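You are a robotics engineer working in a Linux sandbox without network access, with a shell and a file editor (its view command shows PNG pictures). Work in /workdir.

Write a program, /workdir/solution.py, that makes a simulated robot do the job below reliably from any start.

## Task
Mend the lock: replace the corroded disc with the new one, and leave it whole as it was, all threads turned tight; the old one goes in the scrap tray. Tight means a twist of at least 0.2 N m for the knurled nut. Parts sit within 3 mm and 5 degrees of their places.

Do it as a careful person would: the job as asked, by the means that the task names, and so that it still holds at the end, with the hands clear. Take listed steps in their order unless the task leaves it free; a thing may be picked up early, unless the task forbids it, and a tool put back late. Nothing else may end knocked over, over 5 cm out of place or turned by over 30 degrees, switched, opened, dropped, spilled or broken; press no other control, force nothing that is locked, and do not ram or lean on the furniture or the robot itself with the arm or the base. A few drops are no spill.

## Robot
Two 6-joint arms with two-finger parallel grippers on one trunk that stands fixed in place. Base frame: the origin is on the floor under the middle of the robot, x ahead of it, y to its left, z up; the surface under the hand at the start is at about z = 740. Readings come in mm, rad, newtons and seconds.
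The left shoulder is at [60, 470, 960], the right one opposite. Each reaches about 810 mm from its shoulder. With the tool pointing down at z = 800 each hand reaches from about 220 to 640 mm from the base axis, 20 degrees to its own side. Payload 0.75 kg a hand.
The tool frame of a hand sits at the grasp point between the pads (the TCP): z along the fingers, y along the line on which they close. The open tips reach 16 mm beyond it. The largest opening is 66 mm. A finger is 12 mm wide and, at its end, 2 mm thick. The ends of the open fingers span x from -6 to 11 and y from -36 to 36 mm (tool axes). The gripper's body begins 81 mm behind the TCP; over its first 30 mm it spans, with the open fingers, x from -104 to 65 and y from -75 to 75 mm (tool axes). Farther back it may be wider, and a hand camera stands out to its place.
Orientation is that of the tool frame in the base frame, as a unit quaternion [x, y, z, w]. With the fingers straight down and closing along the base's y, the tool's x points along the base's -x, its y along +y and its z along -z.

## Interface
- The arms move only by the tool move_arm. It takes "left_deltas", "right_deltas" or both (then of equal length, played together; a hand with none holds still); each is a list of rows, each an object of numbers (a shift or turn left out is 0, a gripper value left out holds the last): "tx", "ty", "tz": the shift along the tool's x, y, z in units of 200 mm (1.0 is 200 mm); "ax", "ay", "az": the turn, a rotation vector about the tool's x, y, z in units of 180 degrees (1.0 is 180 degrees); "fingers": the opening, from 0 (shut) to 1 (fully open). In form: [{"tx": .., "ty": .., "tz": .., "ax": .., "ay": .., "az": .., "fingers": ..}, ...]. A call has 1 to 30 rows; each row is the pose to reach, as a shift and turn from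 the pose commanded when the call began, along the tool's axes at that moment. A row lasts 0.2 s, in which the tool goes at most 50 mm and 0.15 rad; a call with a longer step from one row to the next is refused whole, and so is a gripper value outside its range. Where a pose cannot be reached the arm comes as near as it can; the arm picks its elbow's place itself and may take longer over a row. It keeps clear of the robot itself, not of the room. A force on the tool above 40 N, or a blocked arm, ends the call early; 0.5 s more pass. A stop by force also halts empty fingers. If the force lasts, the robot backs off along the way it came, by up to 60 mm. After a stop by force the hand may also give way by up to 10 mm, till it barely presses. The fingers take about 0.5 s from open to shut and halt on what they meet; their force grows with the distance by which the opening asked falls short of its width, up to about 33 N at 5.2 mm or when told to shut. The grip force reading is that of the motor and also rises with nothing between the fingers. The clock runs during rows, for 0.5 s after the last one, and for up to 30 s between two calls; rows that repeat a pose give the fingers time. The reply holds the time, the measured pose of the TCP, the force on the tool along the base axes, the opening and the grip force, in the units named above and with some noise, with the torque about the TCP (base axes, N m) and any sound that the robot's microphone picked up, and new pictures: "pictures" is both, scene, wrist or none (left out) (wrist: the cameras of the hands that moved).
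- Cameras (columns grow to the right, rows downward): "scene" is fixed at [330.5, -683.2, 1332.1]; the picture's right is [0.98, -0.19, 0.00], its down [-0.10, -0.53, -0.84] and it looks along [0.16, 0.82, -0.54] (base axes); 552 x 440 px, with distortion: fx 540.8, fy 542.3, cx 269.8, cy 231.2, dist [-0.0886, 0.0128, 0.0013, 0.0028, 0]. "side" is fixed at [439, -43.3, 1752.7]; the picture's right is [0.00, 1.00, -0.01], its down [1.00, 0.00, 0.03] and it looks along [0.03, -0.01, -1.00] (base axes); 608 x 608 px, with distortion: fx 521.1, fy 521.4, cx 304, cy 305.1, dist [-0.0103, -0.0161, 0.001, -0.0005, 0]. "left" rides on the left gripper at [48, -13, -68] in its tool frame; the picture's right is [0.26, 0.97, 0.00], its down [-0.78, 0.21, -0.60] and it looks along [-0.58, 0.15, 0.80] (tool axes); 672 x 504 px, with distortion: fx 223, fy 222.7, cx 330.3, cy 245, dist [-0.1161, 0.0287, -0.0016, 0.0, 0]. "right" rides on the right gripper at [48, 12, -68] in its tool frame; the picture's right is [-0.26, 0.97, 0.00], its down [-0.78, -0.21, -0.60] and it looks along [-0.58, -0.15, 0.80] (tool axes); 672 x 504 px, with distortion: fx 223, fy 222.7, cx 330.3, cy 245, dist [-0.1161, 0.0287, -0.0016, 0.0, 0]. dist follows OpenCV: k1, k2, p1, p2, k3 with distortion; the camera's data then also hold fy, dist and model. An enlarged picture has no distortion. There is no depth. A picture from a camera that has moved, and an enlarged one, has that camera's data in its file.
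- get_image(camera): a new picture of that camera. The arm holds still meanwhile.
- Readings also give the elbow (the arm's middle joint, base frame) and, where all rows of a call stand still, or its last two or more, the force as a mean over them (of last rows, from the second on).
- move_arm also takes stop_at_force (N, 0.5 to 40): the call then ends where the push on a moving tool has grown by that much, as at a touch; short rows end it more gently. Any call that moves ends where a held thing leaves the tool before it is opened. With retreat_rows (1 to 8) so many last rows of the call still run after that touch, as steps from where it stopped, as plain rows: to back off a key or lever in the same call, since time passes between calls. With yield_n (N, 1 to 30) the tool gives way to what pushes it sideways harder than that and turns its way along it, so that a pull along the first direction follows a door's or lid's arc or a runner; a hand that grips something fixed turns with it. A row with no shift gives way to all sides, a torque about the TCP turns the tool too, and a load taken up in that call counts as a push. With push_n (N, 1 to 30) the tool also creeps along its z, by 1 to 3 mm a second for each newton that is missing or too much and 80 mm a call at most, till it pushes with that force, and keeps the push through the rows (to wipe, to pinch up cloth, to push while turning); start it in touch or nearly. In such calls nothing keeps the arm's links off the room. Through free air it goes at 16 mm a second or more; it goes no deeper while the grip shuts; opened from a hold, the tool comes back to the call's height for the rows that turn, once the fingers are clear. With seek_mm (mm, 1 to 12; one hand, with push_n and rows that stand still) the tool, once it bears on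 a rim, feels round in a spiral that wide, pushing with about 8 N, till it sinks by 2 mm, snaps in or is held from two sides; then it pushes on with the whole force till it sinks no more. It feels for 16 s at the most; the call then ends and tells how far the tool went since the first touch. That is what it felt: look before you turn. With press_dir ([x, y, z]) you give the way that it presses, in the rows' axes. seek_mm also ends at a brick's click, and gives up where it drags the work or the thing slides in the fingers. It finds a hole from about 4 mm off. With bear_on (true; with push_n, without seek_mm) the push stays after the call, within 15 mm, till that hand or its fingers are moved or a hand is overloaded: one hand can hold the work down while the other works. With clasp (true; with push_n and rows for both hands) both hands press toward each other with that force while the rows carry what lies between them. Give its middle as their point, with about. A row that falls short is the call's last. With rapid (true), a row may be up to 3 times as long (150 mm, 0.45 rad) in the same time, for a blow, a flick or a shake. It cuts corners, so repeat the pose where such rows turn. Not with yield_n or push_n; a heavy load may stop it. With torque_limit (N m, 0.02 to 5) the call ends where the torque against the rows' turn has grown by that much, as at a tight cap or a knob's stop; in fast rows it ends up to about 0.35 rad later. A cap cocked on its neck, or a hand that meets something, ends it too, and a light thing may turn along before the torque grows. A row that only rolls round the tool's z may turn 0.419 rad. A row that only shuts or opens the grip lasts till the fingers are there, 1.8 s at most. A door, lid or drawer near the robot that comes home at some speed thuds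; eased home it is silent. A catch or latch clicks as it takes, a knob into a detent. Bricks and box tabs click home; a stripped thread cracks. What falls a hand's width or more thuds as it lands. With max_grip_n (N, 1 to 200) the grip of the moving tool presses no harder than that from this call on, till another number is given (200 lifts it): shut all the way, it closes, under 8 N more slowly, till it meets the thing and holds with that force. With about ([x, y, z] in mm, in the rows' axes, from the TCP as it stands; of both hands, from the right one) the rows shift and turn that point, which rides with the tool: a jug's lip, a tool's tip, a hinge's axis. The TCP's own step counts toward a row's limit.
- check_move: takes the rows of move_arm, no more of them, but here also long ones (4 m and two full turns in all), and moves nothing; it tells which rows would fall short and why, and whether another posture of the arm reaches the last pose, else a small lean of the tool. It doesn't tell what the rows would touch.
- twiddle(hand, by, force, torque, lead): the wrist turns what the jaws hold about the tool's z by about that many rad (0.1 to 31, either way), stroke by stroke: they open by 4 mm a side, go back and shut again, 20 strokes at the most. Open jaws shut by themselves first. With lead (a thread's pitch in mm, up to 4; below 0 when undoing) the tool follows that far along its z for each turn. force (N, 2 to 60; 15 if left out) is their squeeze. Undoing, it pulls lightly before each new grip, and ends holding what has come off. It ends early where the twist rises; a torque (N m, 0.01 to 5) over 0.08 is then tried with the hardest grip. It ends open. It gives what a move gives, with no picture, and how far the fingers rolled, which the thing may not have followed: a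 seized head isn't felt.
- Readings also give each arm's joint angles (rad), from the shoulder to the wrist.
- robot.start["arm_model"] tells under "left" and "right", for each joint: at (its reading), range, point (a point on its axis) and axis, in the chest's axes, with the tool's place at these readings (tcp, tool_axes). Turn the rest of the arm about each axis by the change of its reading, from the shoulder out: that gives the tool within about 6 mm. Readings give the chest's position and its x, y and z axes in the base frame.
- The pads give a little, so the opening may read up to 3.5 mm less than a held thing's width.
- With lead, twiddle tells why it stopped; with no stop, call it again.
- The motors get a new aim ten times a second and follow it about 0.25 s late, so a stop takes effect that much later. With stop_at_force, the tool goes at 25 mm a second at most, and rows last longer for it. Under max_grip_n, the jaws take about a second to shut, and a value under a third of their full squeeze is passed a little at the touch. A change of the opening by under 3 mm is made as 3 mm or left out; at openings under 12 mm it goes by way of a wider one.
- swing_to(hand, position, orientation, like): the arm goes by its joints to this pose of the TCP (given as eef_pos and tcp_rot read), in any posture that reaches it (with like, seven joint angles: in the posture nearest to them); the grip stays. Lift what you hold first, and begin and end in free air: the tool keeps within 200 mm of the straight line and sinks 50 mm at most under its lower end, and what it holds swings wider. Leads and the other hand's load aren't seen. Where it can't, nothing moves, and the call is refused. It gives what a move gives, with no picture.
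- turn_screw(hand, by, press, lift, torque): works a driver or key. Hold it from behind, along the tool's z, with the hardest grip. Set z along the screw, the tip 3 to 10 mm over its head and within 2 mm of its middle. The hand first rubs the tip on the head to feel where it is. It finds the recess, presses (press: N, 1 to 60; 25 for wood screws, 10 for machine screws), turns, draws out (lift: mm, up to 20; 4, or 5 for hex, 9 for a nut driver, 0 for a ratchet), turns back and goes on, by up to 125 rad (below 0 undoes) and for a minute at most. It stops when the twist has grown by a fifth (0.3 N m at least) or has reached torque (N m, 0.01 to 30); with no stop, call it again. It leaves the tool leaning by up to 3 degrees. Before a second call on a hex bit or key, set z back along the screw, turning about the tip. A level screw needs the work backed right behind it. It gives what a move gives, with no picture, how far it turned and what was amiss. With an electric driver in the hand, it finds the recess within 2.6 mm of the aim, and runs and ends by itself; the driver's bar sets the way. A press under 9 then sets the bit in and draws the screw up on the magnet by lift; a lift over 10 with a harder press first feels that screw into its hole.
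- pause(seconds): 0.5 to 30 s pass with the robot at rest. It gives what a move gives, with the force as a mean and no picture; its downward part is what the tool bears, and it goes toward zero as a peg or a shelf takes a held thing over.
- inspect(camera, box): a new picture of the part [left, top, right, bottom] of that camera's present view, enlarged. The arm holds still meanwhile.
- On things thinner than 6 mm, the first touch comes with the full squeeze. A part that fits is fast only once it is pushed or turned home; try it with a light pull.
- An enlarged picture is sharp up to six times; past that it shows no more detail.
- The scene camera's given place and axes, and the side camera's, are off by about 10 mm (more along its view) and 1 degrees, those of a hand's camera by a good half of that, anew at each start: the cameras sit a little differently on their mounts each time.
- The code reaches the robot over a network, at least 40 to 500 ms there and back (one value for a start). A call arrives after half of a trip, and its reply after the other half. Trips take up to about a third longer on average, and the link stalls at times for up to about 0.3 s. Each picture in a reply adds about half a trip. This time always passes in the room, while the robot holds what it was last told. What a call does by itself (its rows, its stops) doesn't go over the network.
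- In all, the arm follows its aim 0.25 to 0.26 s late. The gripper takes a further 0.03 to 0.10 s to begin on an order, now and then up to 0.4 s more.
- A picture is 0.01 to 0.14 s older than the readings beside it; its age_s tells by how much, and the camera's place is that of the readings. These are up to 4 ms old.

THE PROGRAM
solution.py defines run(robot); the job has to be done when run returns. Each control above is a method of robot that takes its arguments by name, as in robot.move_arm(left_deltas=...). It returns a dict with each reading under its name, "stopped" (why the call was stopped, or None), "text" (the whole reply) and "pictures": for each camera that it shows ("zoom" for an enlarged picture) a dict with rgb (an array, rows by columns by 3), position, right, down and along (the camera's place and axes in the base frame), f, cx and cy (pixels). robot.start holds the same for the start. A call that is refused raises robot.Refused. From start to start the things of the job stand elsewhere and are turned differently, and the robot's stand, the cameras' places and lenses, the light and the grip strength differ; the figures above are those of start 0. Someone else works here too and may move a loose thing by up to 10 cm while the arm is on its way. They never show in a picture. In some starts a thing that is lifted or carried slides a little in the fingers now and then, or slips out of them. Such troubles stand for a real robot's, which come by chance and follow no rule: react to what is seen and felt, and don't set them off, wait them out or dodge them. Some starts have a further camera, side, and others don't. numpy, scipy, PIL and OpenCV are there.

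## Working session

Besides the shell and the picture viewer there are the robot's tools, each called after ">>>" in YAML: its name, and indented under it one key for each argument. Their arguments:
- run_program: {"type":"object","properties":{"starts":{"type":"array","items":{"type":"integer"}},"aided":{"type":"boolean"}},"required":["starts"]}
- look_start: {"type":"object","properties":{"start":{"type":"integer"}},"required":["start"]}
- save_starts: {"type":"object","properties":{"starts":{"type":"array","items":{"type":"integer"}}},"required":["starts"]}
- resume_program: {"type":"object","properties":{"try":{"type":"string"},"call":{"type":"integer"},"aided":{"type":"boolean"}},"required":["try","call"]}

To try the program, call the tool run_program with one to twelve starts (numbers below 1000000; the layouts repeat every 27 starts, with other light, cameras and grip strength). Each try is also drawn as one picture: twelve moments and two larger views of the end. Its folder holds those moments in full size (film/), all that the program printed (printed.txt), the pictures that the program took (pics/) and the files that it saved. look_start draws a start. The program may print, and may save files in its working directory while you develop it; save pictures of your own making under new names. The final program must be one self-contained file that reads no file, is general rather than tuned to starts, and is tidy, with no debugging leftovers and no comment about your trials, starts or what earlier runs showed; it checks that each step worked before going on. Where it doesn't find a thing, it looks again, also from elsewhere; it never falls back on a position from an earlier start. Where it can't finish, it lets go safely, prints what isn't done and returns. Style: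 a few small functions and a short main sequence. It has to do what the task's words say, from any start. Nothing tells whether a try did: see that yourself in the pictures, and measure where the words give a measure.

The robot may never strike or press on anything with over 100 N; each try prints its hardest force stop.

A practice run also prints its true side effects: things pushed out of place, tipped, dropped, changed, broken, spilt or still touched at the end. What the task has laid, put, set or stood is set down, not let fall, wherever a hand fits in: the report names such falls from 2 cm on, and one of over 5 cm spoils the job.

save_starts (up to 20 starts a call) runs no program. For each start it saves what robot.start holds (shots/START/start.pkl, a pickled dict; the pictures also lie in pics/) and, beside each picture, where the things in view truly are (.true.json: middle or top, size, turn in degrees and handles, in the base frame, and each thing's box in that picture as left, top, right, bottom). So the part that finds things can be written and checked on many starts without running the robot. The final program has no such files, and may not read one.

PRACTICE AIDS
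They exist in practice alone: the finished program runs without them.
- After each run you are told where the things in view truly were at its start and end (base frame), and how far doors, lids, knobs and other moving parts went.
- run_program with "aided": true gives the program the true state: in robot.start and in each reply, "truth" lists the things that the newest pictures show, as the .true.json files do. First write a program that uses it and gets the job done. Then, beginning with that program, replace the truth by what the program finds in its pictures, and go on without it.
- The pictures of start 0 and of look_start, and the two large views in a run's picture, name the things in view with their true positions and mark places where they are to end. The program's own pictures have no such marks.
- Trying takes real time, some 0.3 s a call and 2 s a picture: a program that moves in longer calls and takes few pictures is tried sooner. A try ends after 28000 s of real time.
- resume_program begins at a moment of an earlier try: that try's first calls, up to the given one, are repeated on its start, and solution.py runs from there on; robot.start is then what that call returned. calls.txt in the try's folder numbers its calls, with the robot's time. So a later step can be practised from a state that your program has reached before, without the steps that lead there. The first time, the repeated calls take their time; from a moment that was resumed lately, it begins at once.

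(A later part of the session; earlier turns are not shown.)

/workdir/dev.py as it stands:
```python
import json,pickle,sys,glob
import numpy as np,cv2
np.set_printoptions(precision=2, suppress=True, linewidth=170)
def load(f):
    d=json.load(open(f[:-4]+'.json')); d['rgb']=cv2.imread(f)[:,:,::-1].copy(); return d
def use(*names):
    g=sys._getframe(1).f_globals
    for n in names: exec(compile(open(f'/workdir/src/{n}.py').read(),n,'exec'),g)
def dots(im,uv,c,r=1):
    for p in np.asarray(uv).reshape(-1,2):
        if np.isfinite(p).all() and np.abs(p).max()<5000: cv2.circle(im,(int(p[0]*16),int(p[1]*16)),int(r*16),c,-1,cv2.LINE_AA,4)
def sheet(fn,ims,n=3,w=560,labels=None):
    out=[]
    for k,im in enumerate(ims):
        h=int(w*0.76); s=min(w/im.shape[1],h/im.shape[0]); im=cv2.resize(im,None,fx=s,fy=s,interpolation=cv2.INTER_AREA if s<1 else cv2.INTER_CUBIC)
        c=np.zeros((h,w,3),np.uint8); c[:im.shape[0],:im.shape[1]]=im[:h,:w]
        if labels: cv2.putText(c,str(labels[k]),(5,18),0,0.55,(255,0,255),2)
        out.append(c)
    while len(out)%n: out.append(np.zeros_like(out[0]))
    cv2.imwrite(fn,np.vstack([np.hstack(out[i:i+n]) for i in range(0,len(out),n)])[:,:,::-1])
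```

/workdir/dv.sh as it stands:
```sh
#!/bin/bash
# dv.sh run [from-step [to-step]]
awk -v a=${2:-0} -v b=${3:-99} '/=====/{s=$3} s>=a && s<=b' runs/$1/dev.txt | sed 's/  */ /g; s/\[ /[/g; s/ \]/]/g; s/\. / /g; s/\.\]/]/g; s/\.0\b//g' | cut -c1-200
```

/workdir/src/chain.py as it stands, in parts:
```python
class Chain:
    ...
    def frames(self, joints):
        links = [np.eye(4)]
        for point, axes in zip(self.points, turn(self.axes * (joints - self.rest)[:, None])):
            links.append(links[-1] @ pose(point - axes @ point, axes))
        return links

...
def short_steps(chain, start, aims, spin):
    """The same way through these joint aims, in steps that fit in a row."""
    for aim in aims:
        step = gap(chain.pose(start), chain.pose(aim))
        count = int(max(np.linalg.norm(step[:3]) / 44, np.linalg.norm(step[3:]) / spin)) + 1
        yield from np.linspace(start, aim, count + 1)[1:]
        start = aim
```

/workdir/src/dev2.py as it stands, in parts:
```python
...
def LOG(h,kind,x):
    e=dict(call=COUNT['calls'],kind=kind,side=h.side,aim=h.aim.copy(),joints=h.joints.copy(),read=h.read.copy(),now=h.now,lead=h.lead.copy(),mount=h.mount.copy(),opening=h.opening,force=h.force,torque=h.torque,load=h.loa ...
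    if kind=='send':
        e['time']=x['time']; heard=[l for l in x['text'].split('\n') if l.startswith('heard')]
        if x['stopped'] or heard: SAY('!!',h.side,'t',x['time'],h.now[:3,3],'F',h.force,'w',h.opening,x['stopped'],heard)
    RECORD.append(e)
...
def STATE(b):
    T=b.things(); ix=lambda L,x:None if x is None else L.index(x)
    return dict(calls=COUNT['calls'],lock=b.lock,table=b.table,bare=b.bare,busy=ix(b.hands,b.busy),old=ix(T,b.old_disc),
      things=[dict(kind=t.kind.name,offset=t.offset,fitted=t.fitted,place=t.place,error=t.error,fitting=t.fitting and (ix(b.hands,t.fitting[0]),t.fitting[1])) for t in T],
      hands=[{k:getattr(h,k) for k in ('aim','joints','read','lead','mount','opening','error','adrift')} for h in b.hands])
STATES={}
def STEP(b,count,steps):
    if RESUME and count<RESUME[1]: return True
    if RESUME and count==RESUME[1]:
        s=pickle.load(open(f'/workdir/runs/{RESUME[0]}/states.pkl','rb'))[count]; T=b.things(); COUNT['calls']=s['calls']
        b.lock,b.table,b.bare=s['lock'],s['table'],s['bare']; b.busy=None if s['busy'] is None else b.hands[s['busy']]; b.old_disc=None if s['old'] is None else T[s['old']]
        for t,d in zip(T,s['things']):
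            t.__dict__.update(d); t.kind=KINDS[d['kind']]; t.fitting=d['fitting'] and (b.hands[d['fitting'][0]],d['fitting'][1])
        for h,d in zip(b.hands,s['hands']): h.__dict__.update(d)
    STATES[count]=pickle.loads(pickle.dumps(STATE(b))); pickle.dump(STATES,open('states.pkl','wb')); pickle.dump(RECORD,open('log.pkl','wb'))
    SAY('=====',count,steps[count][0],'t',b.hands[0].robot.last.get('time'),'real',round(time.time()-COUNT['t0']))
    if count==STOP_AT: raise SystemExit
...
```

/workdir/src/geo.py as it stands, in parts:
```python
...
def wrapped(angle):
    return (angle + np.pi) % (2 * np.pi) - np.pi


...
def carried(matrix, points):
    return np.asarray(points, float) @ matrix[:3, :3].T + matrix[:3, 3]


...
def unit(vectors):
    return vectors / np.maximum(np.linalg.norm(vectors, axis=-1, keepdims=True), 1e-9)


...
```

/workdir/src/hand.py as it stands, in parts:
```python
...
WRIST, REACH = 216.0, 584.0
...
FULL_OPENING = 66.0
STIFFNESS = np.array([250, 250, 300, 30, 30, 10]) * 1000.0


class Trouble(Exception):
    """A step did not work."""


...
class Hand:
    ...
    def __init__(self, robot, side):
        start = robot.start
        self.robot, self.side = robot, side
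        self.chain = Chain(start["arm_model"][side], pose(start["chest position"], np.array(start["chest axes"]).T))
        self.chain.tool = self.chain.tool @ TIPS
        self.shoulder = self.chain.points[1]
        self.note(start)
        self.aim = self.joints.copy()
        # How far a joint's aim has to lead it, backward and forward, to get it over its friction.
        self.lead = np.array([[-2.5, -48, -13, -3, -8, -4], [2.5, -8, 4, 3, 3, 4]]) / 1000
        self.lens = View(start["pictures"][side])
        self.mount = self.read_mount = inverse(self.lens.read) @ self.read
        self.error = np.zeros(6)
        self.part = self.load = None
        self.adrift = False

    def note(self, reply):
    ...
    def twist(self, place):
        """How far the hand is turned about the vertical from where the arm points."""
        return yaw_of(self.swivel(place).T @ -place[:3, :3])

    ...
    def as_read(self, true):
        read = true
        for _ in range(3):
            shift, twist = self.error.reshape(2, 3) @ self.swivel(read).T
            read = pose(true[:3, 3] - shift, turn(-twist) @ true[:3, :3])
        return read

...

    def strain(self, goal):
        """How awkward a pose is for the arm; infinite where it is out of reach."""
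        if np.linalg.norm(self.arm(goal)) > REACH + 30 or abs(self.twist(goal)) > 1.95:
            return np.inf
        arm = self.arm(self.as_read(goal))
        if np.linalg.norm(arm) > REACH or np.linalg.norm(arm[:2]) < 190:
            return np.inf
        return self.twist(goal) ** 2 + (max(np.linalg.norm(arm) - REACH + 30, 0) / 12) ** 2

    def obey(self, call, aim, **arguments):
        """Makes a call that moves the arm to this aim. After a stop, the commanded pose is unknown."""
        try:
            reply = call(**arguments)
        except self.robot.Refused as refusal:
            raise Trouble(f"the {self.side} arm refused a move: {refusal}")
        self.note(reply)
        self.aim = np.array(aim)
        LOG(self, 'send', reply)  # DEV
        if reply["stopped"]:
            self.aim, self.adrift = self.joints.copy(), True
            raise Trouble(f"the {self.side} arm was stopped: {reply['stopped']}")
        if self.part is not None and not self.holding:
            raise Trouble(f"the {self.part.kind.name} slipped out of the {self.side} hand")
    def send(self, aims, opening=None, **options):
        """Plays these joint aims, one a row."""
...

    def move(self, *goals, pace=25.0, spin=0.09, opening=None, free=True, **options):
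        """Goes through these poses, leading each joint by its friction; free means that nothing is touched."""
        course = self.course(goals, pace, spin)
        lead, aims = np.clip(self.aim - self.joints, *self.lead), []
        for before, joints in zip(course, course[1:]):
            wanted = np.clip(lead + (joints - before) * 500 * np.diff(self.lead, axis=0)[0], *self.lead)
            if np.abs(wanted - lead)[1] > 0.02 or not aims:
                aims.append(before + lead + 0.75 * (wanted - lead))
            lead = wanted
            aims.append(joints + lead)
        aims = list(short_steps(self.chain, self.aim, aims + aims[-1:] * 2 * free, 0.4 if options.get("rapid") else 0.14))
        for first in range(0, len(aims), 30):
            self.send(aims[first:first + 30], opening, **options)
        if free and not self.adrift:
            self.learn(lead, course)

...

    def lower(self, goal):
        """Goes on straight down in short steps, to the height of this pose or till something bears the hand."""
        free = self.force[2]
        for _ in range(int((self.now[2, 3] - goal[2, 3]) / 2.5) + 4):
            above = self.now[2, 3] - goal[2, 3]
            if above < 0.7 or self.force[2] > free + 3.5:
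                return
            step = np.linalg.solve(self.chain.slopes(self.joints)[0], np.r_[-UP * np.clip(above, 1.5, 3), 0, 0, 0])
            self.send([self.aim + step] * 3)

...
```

```bash
cd /workdir && cat runs/029_start213/printed.txt | cut -c1-150; for r in 210 212 213 219; do echo $r; ./dv.sh 028_start$r 11 11 | grep -E "stroke|tighten|off seat|TROUBLE" | cut -c1-130 | head -30; done
```

```text
grip 45.0 0.02 42.5 [(-3.0, 797.0)]  
grip 45.0 -0.03 26.8 [(-3.0, 797.0)]  
on 43.8 0.24 26.8 [(-3.0, 797.0)]  
on 41.4 0.17 26.6 [(-3.0, 797.0)]  
on 38.5 0.09 26.5 [(-3.0, 797.0)]  
on 36.1 0.07 26.3 [(-3.0, 797.0)]  
on 33.8 -0.02 26.1 [(-3.0, 797.0)]  
on 31.4 -0.06 25.7 [(-3.0, 797.0)]  
on 29.1 -0.12 25.4 [(-3.0, 797.0)]  
on 27.6 0.13 25.0 [(-3.0, 797.0)]  
on 25.4 0.24 25.0 [(-3.0, 797.0)]  
on 23.9 0.39 25.0 [(-3.0, 797.0)]  
on 22.1 0.51 25.0 [(-3.0, 797.0)]  
on 19.8 0.52 25.2 [(-3.0, 797.0)]  
on 17.4 0.43 25.6 [(-3.0, 797.0)]  
on 15.0 0.51 25.7 [(-3.0, 797.0)]  
on 12.6 0.4 25.9 [(-3.0, 797.0)]  
on 10.0 0.4 25.9 [(-3.0, 797.0)]  
on 8.5 0.54 25.9 [(-3.0, 797.0)]  
on 6.2 0.51 25.9 [(-3.0, 797.0)]  
on 1.7 -0.02 23.8 [(-3.0, 797.0)]  
on -0.2 0.02 23.2 [(-3.0, 797.0)]  
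on -2.2 0.07 23.0 [(-3.0, 797.0)]  
on -4.5 0.08 22.7 [(-3.0, 797.0)]  
on -6.6 0.16 22.5 [(-3.0, 797.0)]  
on -8.6 0.19 22.3 [(-3.0, 797.0)]  
on -10.9 0.26 22.1 [(-3.0, 797.0)]  
on -13.2 0.25 22.1 [(-3.0, 797.0)]  
on -16.2 -0.01 0.0 [(-3.0, 797.0)] stopped in row 1 (right hand): the held thing left the tool; the commanded pose is now the measured one 
on -18.4 0.01 0.0 [(-3.0, 797.0)]  
on -20.6 0.0 0.0 [(-3.0, 797.0)]  
on -23.2 0.0 0.0 [(-3.0, 797.0)]  
ease -20.6 -0.09 0.0 [(-3.0, 797.0)]  
grip -20.6 0.02 42.8 [(-3.0, 797.0)]  
grip -20.5 -0.02 0.0 [(-3.0, 797.0)]  
off -18.5 -0.05 0.0 [(-3.0, 797.0)]  
off -15.8 -0.03 0.0 [(-3.0, 797.0)]  
off -13.4 0.0 0.0 [(-3.0, 797.0)]  
off -11.4 -0.1 0.0 [(-3.0, 797.0)]  
off -8.6 -0.01 0.0 [(-3.0, 797.0)]  
off -6.7 -0.03 0.0 [(-3.0, 797.0)]  
off -4.2 -0.06 0.0 [(-3.0, 797.0)]  
off -2.1 -0.08 0.0 [(-3.0, 797.0)]  
off 0.2 -0.03 0.0 [(-3.0, 797.0)]  
off 2.9 0.0 0.0 [(-3.0, 797.0)]  
off 5.1 -0.04 0.0 [(-3.0, 797.0)]  
off 7.1 -0.04 0.0 [(-3.0, 797.0)]  
off 9.4 0.0 0.0 [(-3.0, 797.0)]  
off 11.9 -0.03 0.0 [(-3.0, 797.0)]  
off 14.2 0.01 0.0 [(-3.0, 797.0)]  
off 16.3 0.0 0.0 [(-3.0, 797.0)]  
off 18.7 0.0 0.0 [(-3.0, 797.0)]  
off 21.2 -0.02 0.0 [(-3.0, 797.0)]  
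off 23.2 -0.02 0.0 [(-3.0, 797.0)]  
off 25.5 -0.04 0.0 [(-3.0, 797.0)]  
off 27.9 -0.03 0.0 [(-3.0, 797.0)]  
off 30.3 -0.03 0.0 [(-3.0, 797.0)]  
off 32.3 -0.04 0.0 [(-3.0, 797.0)]  
off 34.7 0.0 0.0 [(-3.0, 797.0)]  
210
[395] off seat [-2.8 -1.9 24.3] [-0.5 0.5 -0.1] [-0.1 0.3 -1.4] T[463 -53 820] z813 y81 t1
[400] off seat [0.6 -0.3 6.9] [0.4 1.3 -0.2] [0.6 0.4 7.5] T[467 -51 803] z796 y73 t0
[404] stroke 5.6 [3.1 -0.7 -0.1] [1.5 -0.4 -0.1] 25.7 0.06 T[467 -51 803] z796 y-41 t0
[408] stroke 5.2 [4 -1 2.3] [3.5 -0.9 1.1] 25.7 0.04 T[467 -52 802] z795 y-175 t0
[412] stroke 4.9 [1.8 -0.4 4.3] [4.4 -1.1 3.3] 25.4 0.03 T[467 -51 802] z795 y49 t0
[416] stroke 4.5 [0.2 -0 -1.2] [4.5 -1.1 2.7] 25.7 0.06 T[467 -51 802] z794 y-86 t0
[420] stroke 4.1 [0.7 -0.2 0.9] [4.9 -1.2 3.1] 25.4 0.07 T[467 -51 801] z794 y139 t0
[424] stroke 3.7 [0.5 -0.1 -0.7] [5 -1.2 2.8] 25.4 0.06 T[467 -52 801] z794 y4 t0
[428] stroke 3.3 [0.2 -0.1 2.1] [5 -1.3 3.9] 25.4 0.07 T[467 -51 800] z793 y-131 t0
[432] stroke 2.9 [0 0 -0.6] [5 -1.3 3.5] 25.7 0.03 T[467 -51 800] z793 y95 t0
[436] stroke 2.6 [-0.7 0.4 -1.6] [4.7 -1.1 2.7] 25.7 0.05 T[467 -51 800] z793 y-41 t0
[440] stroke 2.2 [0.9 -0.2 1] [5 -1.2 3.2] 25.4 0.06 T[467 -51 799] z792 y-176 t0
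[444] stroke 1.8 [0.4 -0.1 -1.4] [5 -1.2 2.5] 25.4 -0.04 T[467 -51 799] z792 y49 t0
[448] stroke 1.4 [0.2 0 0.1] [5 -1.2 2.5] 25.7 -0.01 T[467 -51 799] z792 y-85 t0
[452] stroke 1 [0.2 -0 0.4] [5 -1.2 2.7] 25.7 0.05 T[467 -51 798] z791 y139 t0
[456] stroke 0.7 [1 -0.3 0.2] [5 -1.4 2.8] 25.4 0.03 T[467 -51 798] z791 y4 t0
[460] stroke 0.3 [0 0.2 0.2] [5 -1.3 2.9] 25.7 0.05 T[467 -51 797] z790 y-130 t0
[464] stroke 0 [-0.4 0.1 -1.5] [4.8 -1.2 2.1] 25.7 0.02 T[467 -52 797] z790 y94 t0
[468] stroke 0 [-1.5 0.5 -1.5] [4.1 -1 1.4] 27.7 0.12 T[467 -52 797] z790 y70 t0
[472] stroke 0 [-1.7 0.8 -1.9] [3.2 -0.6 0.4] 27.4 0.13 T[467 -52 797] z790 y69 t0
[476] stroke 0 [0.1 -0 -1.4] [3.3 -0.6 -0.2] 27.4 0.16 T[467 -52 797] z790 y67 t0
[482] off seat [0.4 -2.3 1.1] [0.5 1.3 -0.1] [4.3 4.9 -1.8] T[467 -52 797] z790 y67 t0
[486] stroke 0.7 [0.2 -0.8 -1.5] [0.1 -0.4 -0.8] 27.4 0.16 T[467 -52 797] z790 y67 t0
[490] stroke 0.3 [0.6 -0.6 -1.4] [0.4 -0.7 -1.4] 27.4 0.15 T[467 -51 797] z790 y66 t0
[494] stroke 0 [-0.8 0.3 -0.5] [-0 -0.6 -1.7] 26.4 -0.02 T[467 -52 797] z790 y41 t0
[498] stroke 0 [0.1 -0.3 0.1] [0 -0.7 -1.7] 26.4 0.04 T[467 -52 797] z790 y41 t0
[504] off seat [0.5 -2.1 1] [0.4 1.3 -0] [2.2 -0.7 -0.2] T[467 -52 797] z790 y41 t0
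[508] stroke 0.6 [-0.6 0 -0.9] [-0.3 0 -0.5] 26.4 0.02 T[467 -52 797] z790 y41 t0
[512] stroke 0.3 [-0.1 -0 0.1] [-0.3 -0 -0.4] 26.4 0.04 T[467 -52 797] z790 y41 t0
[516] stroke 0 [-2.3 0.8 -1.2] [-1.5 0.4 -1] 26.1 0.08 T[467 -52 797] z790 y41 t0
212
[345] off seat [-0.2 1.7 23.5] [0.7 0.5 -0.1] [1.6 -2.7 -0.2] T[466 0 820] z813 y107 t1
[349] off seat [-0.2 1.4 10.1] [0.3 0.3 0.3] [-0.7 1.6 5.4] T[467 0 807] z800 y108 t1
[353] off seat [1.4 -0.8 23.8] [0 -0 0] [3.6 -5.1 -0.9] T[468 -2 821] z813 y107 t1
[359] off seat [0.3 -0.2 5.9] [0.4 1 0.1] [-0.5 2 12.7] T[467 -1 803] z796 y107 t0
[363] stroke 5.5 [0.7 -2.1 3.3] [0.4 -1.1 1.6] 25.7 0.1 T[467 -1 803] z796 y-1 t0
[367] stroke 5.2 [0.1 -2.2 2] [0.4 -2.2 2.6] 25.8 0.04 T[467 -1 802] z795 y-135 t0
[371] stroke 4.8 [-0.5 -1.8 0.8] [0.2 -3.1 3.1] 25.5 0.07 T[467 -2 802] z795 y89 t0
[375] stroke 4.5 [0.1 -0.5 -0.3] [0.2 -3.3 2.9] 25.7 0.06 T[467 -2 802] z795 y-46 t0
[379] stroke 4.1 [0.2 0.5 -1.1] [0.3 -3.1 2.3] 25.8 0.06 T[467 -2 801] z794 y179 t0
[383] stroke 3.8 [-0.1 -0.4 0.4] [0.3 -3.3 2.5] 25.7 0.08 T[467 -1 801] z794 y44 t0
[387] stroke 3.4 [0.3 0.4 -1] [0.4 -3.1 2] 25.8 0.09 T[467 -2 800] z793 y-91 t0
[391] stroke 3.1 [-0.4 -1.1 0.6] [0.3 -3.6 2.3] 25.7 0.05 T[467 -2 800] z793 y134 t0
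[395] stroke 2.7 [-0 -0.2 0.6] [0.2 -3.8 2.6] 25.8 0.07 T[467 -2 800] z793 y0 t0
[399] stroke 2.4 [-0.3 -0.5 0.2] [0.1 -4 2.7] 25.7 0.08 T[467 -1 799] z792 y-134 t0
[403] stroke 2 [0.2 0.6 -1.2] [0.2 -3.7 2.1] 26.4 0.09 T[467 -2 799] z792 y94 t0
[407] stroke 1.7 [0.1 -0.4 1.6] [0.2 -3.9 2.9] 26.9 0.12 T[467 -2 799] z792 y-37 t0
[411] stroke 1.3 [-0.3 -0.7 1.6] [0 -4.3 3.7] 27.4 0.09 T[467 -2 798] z791 y-166 t0
[415] stroke 1 [-0.2 0 -0] [-0 -4.3 3.7] 27.2 0.05 T[467 -2 798] z791 y75 t0
[419] stroke 0.6 [0.1 0.7 -1.7] [0 -3.9 2.9] 25.7 0.09 T[467 -2 798] z791 y-46 t0
[423] stroke 0.3 [0.6 1 -0.5] [0.3 -3.4 2.6] 25.7 0.06 T[467 -2 797] z790 y179 t0
[427] stroke 0 [-0.5 -1.3 -1.1] [0.1 -4.1 2.1] 27.5 0.11 T[467 -2 797] z790 y105 t0
[431] stroke 0 [-0.2 -0.4 -1.6] [-0 -4.2 1.3] 27.4 0.2 T[467 -2 797] z790 y104 t0
[437] off seat [0.4 0.5 -0.2] [0.3 1.1 -0.6] [5.9 -6.5 0.4] T[467 -2 797] z790 y104 t0
[441] tighten -0.17 19 26.5
[442] tighten -0.06 10 26.5
[443] tighten 0.02 3 26.4
[444] tighten -0.1 7 26.2
[445] tighten 0.03 10 26
[446] tighten 0.04 9 25.8
[447] tighten 0.11 -2 25.5
213
[444] off seat [-0.5 0.4 25.1] [-0.3 0.7 -0.1] [0.6 0.9 1] T[465 -51 822] z814 y68 t1
[449] off seat [0.6 -0.7 6.6] [-0.5 1.1 -0] [0.4 0.2 7.6] T[467 -51 803] z796 y62 t0
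[453] stroke 5.6 [0.4 -0.4 -1.6] [0.2 -0.2 -0.8] 27.5 0.03 T[467 -52 803] z796 y-77 t0
[457] stroke 5.2 [0.5 -0.5 -0.1] [0.4 -0.5 -0.9] 27.5 0.1 T[467 -52 802] z795 y145 t0
[461] stroke 4.9 [0.4 -0.3 -2] [0.6 -0.6 -1.9] 27.4 0.09 T[467 -52 802] z795 y7 t0
[465] stroke 4.5 [0.8 -0.5 -0.6] [1 -0.9 -2.2] 26.8 0.04 T[467 -52 801] z794 y-133 t0
[469] stroke 4.1 [0.2 0.1 -1.2] [1.1 -0.8 -2.8] 25.7 0.07 T[467 -52 801] z794 y83 t0
[473] stroke 3.7 [-0.5 0.3 0.2] [0.9 -0.6 -2.7] 25.9 0.1 T[467 -51 801] z794 y-51 t0
[477] stroke 3.3 [0.3 0 0.6] [1 -0.6 -2.4] 25.7 0.01 T[467 -52 800] z793 y174 t0
[481] stroke 2.9 [0.1 -0.3 0.5] [1.1 -0.8 -2.2] 25.9 0.11 T[467 -52 800] z793 y39 t0
[485] stroke 2.6 [-0.6 0.3 -0.2] [0.8 -0.6 -2.3] 25.7 0.04 T[467 -52 800] z792 y-96 t0
[489] stroke 2.2 [0.3 -0.4 -1.3] [1 -0.8 -2.9] 25.9 0.08 T[467 -51 799] z792 y128 t0
[493] stroke 1.8 [-0.2 -0.1 0.1] [0.9 -0.8 -2.9] 25.7 0.04 T[467 -52 799] z792 y-6 t0
[497] stroke 1.4 [0.6 -0.2 3] [1.2 -0.9 -1.3] 25.7 0.02 T[467 -51 798] z791 y-141 t0
[501] stroke 1 [-0.1 -0.1 -1.3] [1.2 -1 -2] 25.9 0.03 T[467 -52 798] z791 y84 t0
[505] stroke 0.7 [0.3 -0.2 1.8] [1.3 -1.1 -1.1] 25.9 0.06 T[467 -52 798] z791 y-51 t0
[509] stroke 0.3 [-0.3 0.4 0.1] [1.2 -0.9 -1] 25.7 0.05 T[467 -52 797] z790 y174 t0
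[513] stroke 0 [-0.9 0.6 -0.3] [0.7 -0.6 -1.2] 27.5 0.14 T[467 -52 797] z790 y60 t0
[517] stroke 0 [-4.4 2.4 -2.3] [-1.5 0.6 -2.3] 27.5 0.16 T[467 -52 797] z790 y18 t0
[521] stroke 0 [-1.4 0.8 -0.9] [-2.1 1 -2.8] 25.7 0.07 T[467 -52 797] z790 y-7 t0
[527] off seat [-0.8 0.6 1.2] [-0.6 1.3 -0.9] [6 5.8 1.1] T[467 -52 797] z790 y-3 t0
[531] stroke 0.8 [-1.7 1.2 -1.4] [-0.9 0.6 -0.7] 25.7 0.17 T[467 -52 797] z790 y-3 t0
[535] stroke 0.4 [-0.8 0.5 -1.1] [-1.3 0.9 -1.3] 25.7 0.14 T[467 -51 797] z790 y-4 t0
[539] stroke 0 [-1.5 0.9 -1.6] [-2 1.3 -2.1] 25.7 0.11 T[467 -52 797] z790 y-5 t0
[543] stroke 0 [-0.9 0.5 -1.3] [-2.4 1.6 -2.7] 25.6 0.05 T[467 -52 797] z790 y-6 t0
[549] off seat [-1 0.3 1.5] [-0.7 1.3 -0.2] [6.1 5.7 -0.7] T[467 -52 797] z790 y-6 t0
[553] stroke 1.1 [0.9 -0.9 -1.5] [0.5 -0.5 -0.8] 25.7 0.09 T[467 -52 797] z790 y-6 t0
[557] stroke 0.7 [-0.4 0.2 -1.3] [0.3 -0.4 -1.4] 25.7 0.05 T[467 -52 797] z790 y-7 t0
[561] stroke 0.3 [-0.5 0.3 -0.5] [0 -0.2 -1.6] 25.7 0.07 T[467 -52 797] z790 y-7 t0
[565] stroke 0 [1.7 -1 -0.7] [0.9 -0.7 -2] 25.7 0.08 T[467 -52 797] z790 y-8 t0
219
[381] off seat [-3.1 -1.7 22.7] [-0.5 0.8 0.1] [1.8 1.3 1.2] T[463 -52 819] z812 y72 t2
[385] off seat [-3.4 -0.6 10.3] [-0.8 0.3 0.1] [-1.3 -3 5] T[463 -51 807] z799 y72 t2
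[389] off seat [-3.7 -0.6 16.7] [-0.9 0.9 0.2] [5.4 4.3 -2.1] T[462 -51 813] z806 y72 t1
[395] off seat [0.4 1.5 10] [0.5 -0.3 0.5] [1.8 3.5 10.6] T[466 -50 807] z800 y73 t1
[399] off seat [-0.4 -1.5 25.3] [-0.4 0.2 -0.1] [2.1 1.9 -1.1] T[465 -52 823] z815 y72 t1
[404] off seat [-2 0.3 10.2] [0.6 0.4 0.4] [-0.3 0.6 7] T[464 -51 807] z800 y72 t0
[408] off seat [0.9 0.2 25.6] [-0.5 0.1 -0] [3.5 2.9 -1.4] T[467 -51 823] z816 y72 t1
[414] off seat [0.8 -0.4 6] [0.6 0.4 0.4] [0.7 0.4 7.3] T[467 -51 803] z796 y73 t0
[418] stroke 5.6 [-2.7 2.6 -1.6] [-1.4 1.3 -0.8] 25.4 0.04 T[467 -52 803] z796 y-42 t0
[422] stroke 5.2 [3.9 -0.8 0.3] [0.6 0.9 -0.7] 25.7 0.05 T[467 -51 802] z795 y-177 t0
[426] stroke 4.8 [1.8 -0.2 -0.6] [1.5 0.8 -0.9] 25.7 0.05 T[467 -51 802] z795 y49 t0
[430] stroke 4.5 [0.2 0.2 -0.9] [1.6 0.9 -1.4] 25.7 0.03 T[467 -51 802] z795 y-86 t0
[434] stroke 4.1 [0.3 0.3 0.4] [1.8 1 -1.2] 25.7 -0.01 T[467 -51 801] z794 y139 t0
[438] stroke 3.7 [0 0.3 0.1] [1.8 1.2 -1.1] 25.7 0.03 T[467 -51 801] z794 y3 t0
[442] stroke 3.3 [-0.3 -0.2 -1.7] [1.6 1.1 -2] 25.7 0.04 T[467 -52 800] z793 y-131 t0
[446] stroke 2.9 [0.9 -0.4 -1.2] [2.1 0.9 -2.5] 25.7 0.04 T[467 -51 800] z793 y94 t0
[450] stroke 2.6 [-0.3 0.2 -1.2] [1.9 1 -3.1] 25.7 0.03 T[467 -51 800] z793 y-41 t0
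[454] stroke 2.2 [0.9 -0.4 1.7] [2.4 0.8 -2.3] 25.7 0.08 T[467 -52 799] z792 y-176 t0
[458] stroke 1.8 [0.5 -0.2 0.4] [2.6 0.7 -2.1] 25.7 0.04 T[467 -51 799] z792 y49 t0
[462] stroke 1.4 [-0.5 0 -1.7] [2.3 0.7 -2.9] 25.7 0.01 T[467 -51 799] z792 y-86 t0
[466] stroke 1 [0.2 0.1 0.8] [2.5 0.8 -2.5] 25.7 0.03 T[467 -52 798] z791 y139 t0
[470] stroke 0.6 [0.1 0 0.2] [2.5 0.8 -2.4] 25.7 0.03 T[467 -51 798] z791 y4 t0
[474] stroke 0.3 [-0.6 0.4 0.2] [2.2 1 -2.3] 25.7 0.08 T[467 -51 797] z790 y-131 t0
[478] stroke 0 [-0.7 0.3 -0.9] [1.8 1.1 -2.8] 25.7 0.09 T[467 -51 797] z790 y94 t0
[482] stroke 0 [-1.8 0.6 -1.4] [0.9 1.4 -3.5] 27.6 0.13 T[467 -52 797] z790 y68 t0
[488] off seat [0.8 -2 0.2] [0.3 0.4 0.2] [0.2 -0.1 -5.5] T[467 -52 797] z790 y68 t0
[492] tighten 0.34 29 26.7
[493] tighten 0.36 27 26.7
[494] tighten 0.43 34 26.7
```

```bash
cd /workdir && cat an27.py; cat an25.py; python3 - <<'E'
import pickle
c=pickle.load(open('v/crops.pkl','rb')); print(type(c),len(c)); x=c[0] if isinstance(c,list) else c
print([ (type(k), getattr(k,'shape',k)) for k in x])
E
```

```text
from an25 import *
import collections
D=collections.defaultdict(list); crops=collections.defaultdict(list)
for r in sorted(glob.glob('runs/02[78]_*')):
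    n=0
    for c,e in looks(r[5:]).items():
        if not e['truth'] or c<20 or c>650: continue
        j=json.load(open(e['f'][:-4]+'.json'))
        if j['f']>240: continue
        v=View(load(e['f'])); eye=e['now']@inverse(e['mount']); others=fingers_in_view(e['mount'],e['opening'])
        P=carried(inverse(eye),np.dstack([CELLS,np.full(CELLS.shape[:2],748)])[42::4,::4].reshape(-1,3)); sp=v.pixels(P); ok=v.shows(sp,4)&(sp[:,1]<.7*v.size[1])&(P[:,2]>20)&~hidden(P,others)
        col=np.log(v.sample(sp[ok][None],v.rgb)[0]+8.); base=np.median(col[col[:,1]>=np.percentile(col[:,1],30)],0)
        for t in e['truth']:
            if 'centre' not in t or t['centre'][2]>753 or 'scrap' in t['name']: continue
            p=np.array(t['centre'])+[0,0,t['size'][2]/2 if 'size' in t else 5]; q=carried(inverse(eye),p[None]); s=v.pixels(q)[0]
            if q[0,2]<20 or not v.shows(s,25) or s[1]>.6*v.size[1] or hidden(q,others)[0] or np.linalg.norm(p[:2]-eye[:2,3])>1.2*(eye[2,3]-p[2]): continue
            rad=int(223*30/q[0,2]); im=v.rgb[max(0,int(s[1])-rad):int(s[1])+rad,max(0,int(s[0])-rad):int(s[0])+rad]
            crops[t['name']].append((cv2.resize(im,(60,60)),base,r[-3:],c))
pickle.dump(crops,open('v/crops.pkl','wb'))
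rows=[]
for k,L in crops.items():
    print(k,len(L)); L=sorted(L,key=lambda x:(np.log(x[0][20:40,20:40].mean((0,1))+8)-x[1]).mean()); L=[L[int(i)] for i in np.linspace(0,len(L)-1,48)]
    rows+= [np.hstack([x[0] for x in L[:24]]),np.hstack([x[0] for x in L[24:]])]
cv2.imwrite('v/a.png',np.vstack(rows)[:,:,::-1])
from dev import *
import os
use('geo','edges','marks','parts','chart','chain','hand','bench')
def looks(run):
    log={e['call']:e for e in pickle.load(open(f'runs/{run}/log.pkl','rb')) if e['kind']=='look'}
    F=[f for f in sorted(glob.glob(f'runs/{run}/pics/*.png'),key=lambda f:int(os.path.basename(f).split('_')[0])) if '/000_' not in f]
    for e,f in zip(log.values(),F): e['f']=f
    return log
PAL=np.array([(230,230,200),(150,150,130),(255,255,255),(140,90,40),(255,140,0),(200,200,0),(0,160,0),(200,0,0),(120,120,160),(20,20,20),(0,0,90)],np.uint8)
def charted(e,z=748):
    v=View(load(e['f'])); return v,chart(v,e['now']@inverse(e['mount']),fingers_in_view(e['mount'],e['opening']),z)
if __name__=='__main__':
    ims=[];lab=[]
    for a in sys.argv[1:]:
        r,c=a.split(':'); e=looks(r if '_' in r else '028_start'+r)[int(c)]; v,n=charted(e); ims+=[v.rgb,PAL[n][::-1,::-1][:,100:500]]; lab+=[a,'']
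    sheet('v/a.png',ims,4,480,lab)
<class 'collections.defaultdict'> 5
[(<class 'str'>, 'lock knob'), (<class 'str'>, 'corroded disc'), (<class 'str'>, 'disc'), (<class 'str'>, 'knurled nut'), (<class 'str'>, 'lock cover')]
```

```bash
cd /workdir && cat > an28.py <<'E'
from dev import *
use('geo','edges','marks','parts')
crops=pickle.load(open('v/crops.pkl','rb'))
M=np.array([[1,0,0],[-1,1,1],[0,-1,0]])
yy,xx=np.mgrid[:60,:60]; r=np.hypot(xx-30,yy-30)
im=np.full((900,1800,3),255,np.uint8)
COL={'lock knob':(255,120,0),'corroded disc':(0,160,0),'disc':(160,160,0),'knurled nut':(0,0,255),'lock cover':(0,0,0)}
def P(t): return (int(350+t[0]*450),int(650-t[1]*400)),(int(1500+t[2]*300),int(650-t[1]*400))
for k,L in crops.items():
    T=[]
    for c,base,run,call in L:
        px=(np.log(c[(r>3)&(r<9)]+8.)-base)@M; T.append(np.median(px,0))
    T=np.array(T); print(k,len(T)); print(np.percentile(T,[1,5,25,50,75,95,99],axis=0).T)
    for t in T:
        for p in P(t): cv2.circle(im,p,2,COL[k],-1)
for n,t in TINTS.items():
    for p in P(t): cv2.circle(im,p,6,(255,0,255),2); cv2.putText(im,n,p,0,0.6,(255,0,255),2)
cv2.imwrite('v/a.png',im[:,:,::-1])
E
python3 an28.py
```

```text
lock knob 402
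[[-0.01  0.05  0.39  0.43  0.45  0.47  0.52]
 [-0.13  0.02  0.46  0.64  0.71  0.82  0.88]
 [-1.38 -0.55 -0.45 -0.43 -0.39 -0.15 -0.1 ]]
corroded disc 185
[[-0.57 -0.56 -0.54 -0.51 -0.45 -0.32 -0.27]
 [ 0.03  0.04  0.06  0.06  0.07  0.1   0.11]
 [-0.79 -0.75 -0.63 -0.49 -0.45 -0.39 -0.33]]
disc 266
[[-0.01  0.01  0.02  0.17  0.26  0.31  0.34]
 [ 0.05  0.07  0.26  0.78  0.89  0.94  1.02]
 [-1.13 -1.07 -0.79 -0.25  0.07  0.09  0.1 ]]
knurled nut 111
[[-0.02 -0.01  0.    0.01  0.04  0.07  0.08]
 [-0.13 -0.09 -0.08 -0.02  0.    0.04  0.05]
 [-0.72 -0.61 -0.48 -0.37 -0.36  0.09  0.1 ]]
lock cover 132
[[-0.05 -0.02 -0.01 -0.    0.01  0.03  0.05]
 [-0.16 -0.14 -0.14 -0.13 -0.11 -0.05 -0.04]
 [-1.28 -1.26 -1.01 -0.96 -0.95 -0.88 -0.68]]
```

View /workdir/v/a.png

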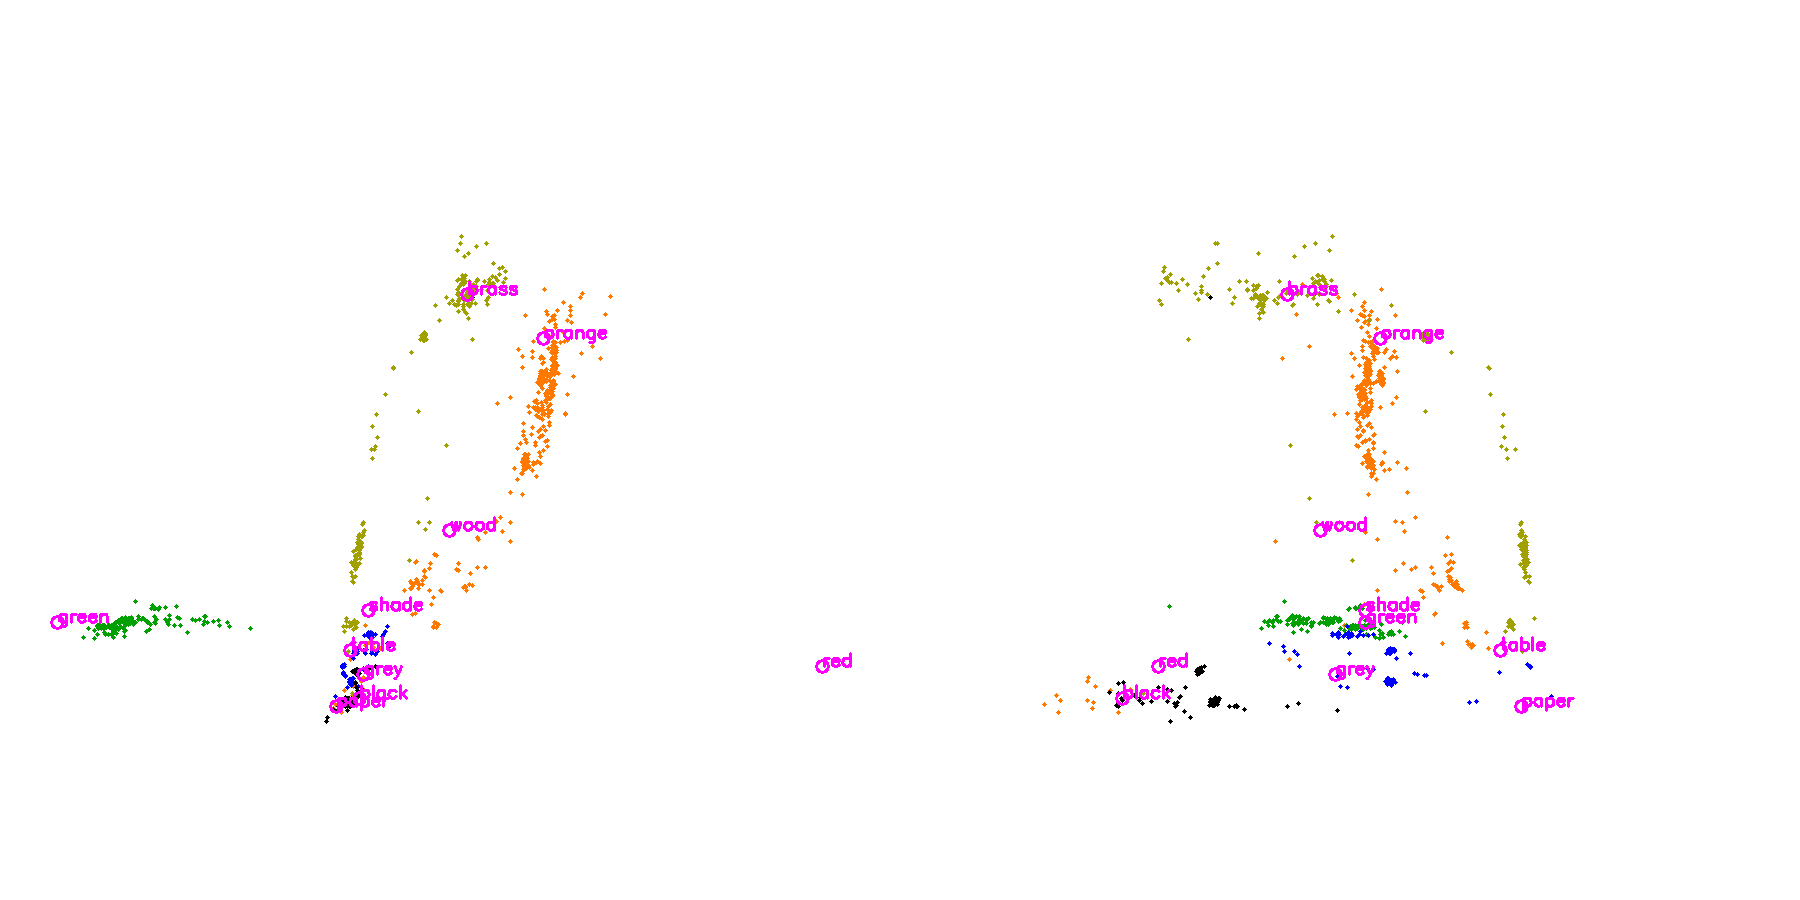

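```bash
cd /workdir && mkdir -p bak && cp -r src bak/src_028 && python3 - <<'E'
import re
p='src/hand.py'; s=open(p).read()
s=s.replace('''STIFFNESS = np.array([250, 250, 300, 30, 30, 10]) * 1000.0
''','''STIFFNESS = np.array([250, 250, 300, 30, 30, 10]) * 1000.0
# How far (mrad) each joint's aim has to lead it, backward and forward, to get it over its friction and its load:
# a fixed part, and one for every 100 mm that the upper arm, the forearm and the hand reach out.
LEADS = np.array([[(-2.5, 0, 0, 0), (-13, -9.5, -5, -0.8), (-9.6, 0, -1, -1.7), (-3, 0, 0, 0), (-4.4, 0, 0, -1), (-4, 0, 0, 0)],
                  [(2.5, 0, 0, 0), (6, -2.6, -2.1, -1.6), (5.6, 0, -2, -4.1), (3, 0, 0, 0), (3.4, 0, 0, -2.1), (4, 0, 0, 0)]])
''')
s=s.replace('''        self.note(start)
        self.aim = self.joints.copy()
        # How far a joint's aim has to lead it, backward and forward, to get it over its friction.
        self.lead = np.array([[-2.5, -48, -13, -3, -8, -4], [2.5, -8, 4, 3, 3, 4]]) / 1000
''','''        self.bones = np.linalg.norm(np.diff(self.chain.points[[1, 2, 4]], axis=0), axis=1)
        self.note(start)
        self.aim, self.bias = self.joints.copy(), np.zeros((2, 6))
''')
s=s.replace('''    def strain(self, goal):
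        """How awkward a pose is for the arm; infinite where it is out of reach."""
        if np.linalg.norm(self.arm(goal)) > REACH + 30 or abs(self.twist(goal)) > 1.95:
            return np.inf
        arm = self.arm(self.as_read(goal))
        if np.linalg.norm(arm) > REACH or np.linalg.norm(arm[:2]) < 190:
            return np.inf
        return self.twist(goal) ** 2 + (max(np.linalg.norm(arm) - REACH + 30, 0) / 12) ** 2
''','''    def strain(self, goal):
        """How awkward a pose is for the arm; infinite out of reach, and where the wrist would be straight."""
        if np.linalg.norm(self.arm(goal)) > REACH + 30 or abs(self.twist(goal)) > 1.95:
            return np.inf
        read, (upper, fore) = self.as_read(goal), self.bones
        arm = self.arm(read)
        span, out = np.linalg.norm(arm), np.linalg.norm(arm[:2])
        if span > REACH or out < 190:
            return np.inf
        forearm = np.arctan2(arm[2], out) - np.arccos((span ** 2 + fore ** 2 - upper ** 2) / (2 * span * fore))
        bend = wrapped(forearm - np.arctan2(read[2, 2], read[:2, 2] @ arm[:2] / out))
        if bend < 0.3:
            return np.inf
        return self.twist(goal) ** 2 + (max(span - REACH + 30, 0) / 12) ** 2 + (max(0.55 - bend, 0) / 0.12) ** 2

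    def leads(self, joints):
        """The least and the greatest lead of each joint in this posture."""
        links = self.chain.frames(joints)
        places = [carried(links[k], self.chain.points[k]) for k in (1, 2, 4)] + [(links[-1] @ self.chain.tool)[:3, 3]]
        reaches = np.diff(places, axis=0)[:, :2] @ unit((places[2] - places[0])[:2]) / 100
        return np.sort(LEADS @ np.r_[1, reaches] / 1000 + self.bias, axis=0)
''')
a=s.index('    def move(self, *goals'); b=s.index('    def lower(self, goal)')
s=s[:a]+'''    def aims_along(self, course):
        """Aims that lead each joint through a course by as much as it trails."""
        lead, aims = np.clip(self.aim - self.joints, *self.leads(self.joints)), []
        for before, joints in zip(course, course[1:]):
            low, high = self.leads(joints)
            wanted = np.clip(lead + (joints - before) * 500 * (high - low), low, high)
            if np.abs(wanted - lead)[1] > 0.02 or not aims:
                aims.append(before + lead + 0.75 * (wanted - lead))
            lead = wanted
            aims.append(joints + lead)
        return aims

    def move(self, *goals, pace=25.0, spin=0.09, opening=None, free=True, **options):
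        """Goes through these poses; free means that nothing is touched, so that the arm shows how it trails."""
        course = self.course(goals, pace, spin)
        aims = self.aims_along(course)
        aims = list(short_steps(self.chain, self.aim, aims + aims[-1:] * 2 * free, 0.4 if options.get("rapid") else 0.14))
        for first in range(0, len(aims), 30):
            self.send(aims[first:first + 30], opening, **options)
        if free and not self.adrift:
            pushed = np.isclose(self.aim - course[-1], self.leads(course[-1]))
            late = np.clip(course[-1] - self.joints, -0.01, 0.01) * (0.1, 0.25, 0.15, 0, 0.1, 0)
            self.bias = np.clip(self.bias + pushed * late, -0.012, 0.012)

'''+s[b:]
open(p,'w').write(s)
p='src/dev2.py'; s=open(p).read()
s=s.replace("lead=h.lead.copy()","lead=h.leads(h.joints),bias=h.bias.copy()").replace("'read','lead','mount'","'read','bias','mount'")
s=s.replace("for h,d in zip(b.hands,s['hands']): h.__dict__.update(d)","for h,d in zip(b.hands,s['hands']): h.__dict__.update(d)")
open(p,'w').write(s)
E
grep -n "\.lead\b" src/{hand,bench,job,dev2}.py; cat an18.py an20.py
```

```text
src/bench.py:94:                hand.swing(hand.joints_for(station(hand, *rest), hand.joints) + hand.lead.mean(0))
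src/job.py:353:                hand.swing(hand.joints + hand.lead.mean(0))
from an11 import *
RUNS=sorted(glob.glob('runs/020_start*')+glob.glob('runs/021_start*'))
def shots(r):
    L=looks(r[5:])[-8:]; s=int(r.split('start')[1])%27
    return [(e,View(load(f))) for e,f in L],things(s)
if __name__=='__main__':
  ims=[]
  for r in RUNS:
    L,T=shots(r); row=[]
    for e,v in L[::2]:
        eye=e['now']@inverse(e['mount']); seen=inverse(eye)@pose((450,0,740))
        flat,pts,shown=flattened(v,seen,300,550,0,0.5); q=carried(seen,pts).reshape(-1,3)
        ok=shown&~hidden(q,fingers_in_view(e['mount'],e['opening'])).reshape(shown.shape)&(v.pixels(q)[:,1]<0.7*504).reshape(shown.shape)
        tab=np.median(flat[ok],0); row.append(tab)
        if r[-3:] in('100','104','113'): ims.append(np.clip(flat/tab*170*(0.3+0.7*ok[...,None]),0,255).astype(np.uint8)[::-1,::-1])
    print(r,np.array(row).astype(int).tolist())
  cv2.imwrite('v/a.png',np.vstack([np.hstack(ims[k::4]) for k in range(4)])[:,:,::-1])
from an18 import *
use('chart')
lock_s=[WOOD,SHUT]+[s for y in SPINDLES for s in shifted(KNOB.body,(0,y,51))]+shifted(NUT.body,(0,STUD,50))
PAL=np.array([(200,200,200),(150,140,110),(255,255,255),(140,90,40),(255,140,0),(200,200,0),(0,200,100),(220,0,0),(100,100,160),(30,30,30),(0,0,80)],np.uint8)
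st=pickle.load(open('shots/0/start.pkl','rb'))
class R: start=st
ims=[]
for r in RUNS:
    t0=time.time(); L,T=shots(r); true=pose([*T['lock cover']['centre'][:2],740]); S={}; shs=[]
    for k in (2,6):
        (e,v),(e2,z)=L[k],L[k+1]; eye=e['now']@inverse(e['mount']); F=fingers_in_view(e['mount'],e['opening'])
        opts=[fit(z,inverse(eye)@P,matcher(z,lock_s,F),[20]*3+[.08]*3,[20,14,10,6,4,3],(0,0,50)) for P in knob_rows(chart(v,eye,F,800),740)]
        shs.append([round(o[1],2) for o in opts]); S[e['side']]=(e['read'],inverse(max(opts,key=lambda o:o[1])[0])@e['mount'])
    pr=[(0,0,0),(0,60,0),(0,-60,0)]
    lock=levelled(np.vstack([carried(b,pr) for a,b in S.values()]),np.vstack([carried(a,pr) for a,b in S.values()]))
    C=[]
    for e,v in L[::2]:
        h=Hand(R,e['side']); h.read=S[e['side']][0]; h.correct(lock@S[e['side']][1]); h.read=e['read']; h.mount=e['mount']
        C.append(chart(v,h.eye,fingers_in_view(e['mount'],e['opening']),lock[2,3]+9))
    out=[]
    for kind,name in ((NEW_DISC,'disc'),(TRAY,'scrap tray')):
      for CC in ([C],[[c] for c in C]):
        res=[likeness(c,kind) for c in CC]; m,y=max(res,key=lambda a:a[0].max()); i=np.unravel_index(m.argmax(),m.shape); p=carried(true@inverse(lock),[*CELLS[i],740])[:2]
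        far=np.linalg.norm(CELLS-CELLS[i],axis=2)>80
        out.append(f"{m[i]:.2f}/{max(a[0][far].max() for a in res):.2f} {(p-T[name]['centre'][:2]).round()}")
    print(r[-3:],shs,gap(true,lock)[:3].round(1),np.degrees(yaw_of(lock)).round(1),*out,round(time.time()-t0,1))
    if r[-3:] in('100','105','113'): ims+=[PAL[c][::-1,::-1] for c in C]
cv2.imwrite('v/a.png',np.vstack([np.hstack(ims[k::4]) for k in range(4)])[:,:,::-1])
```

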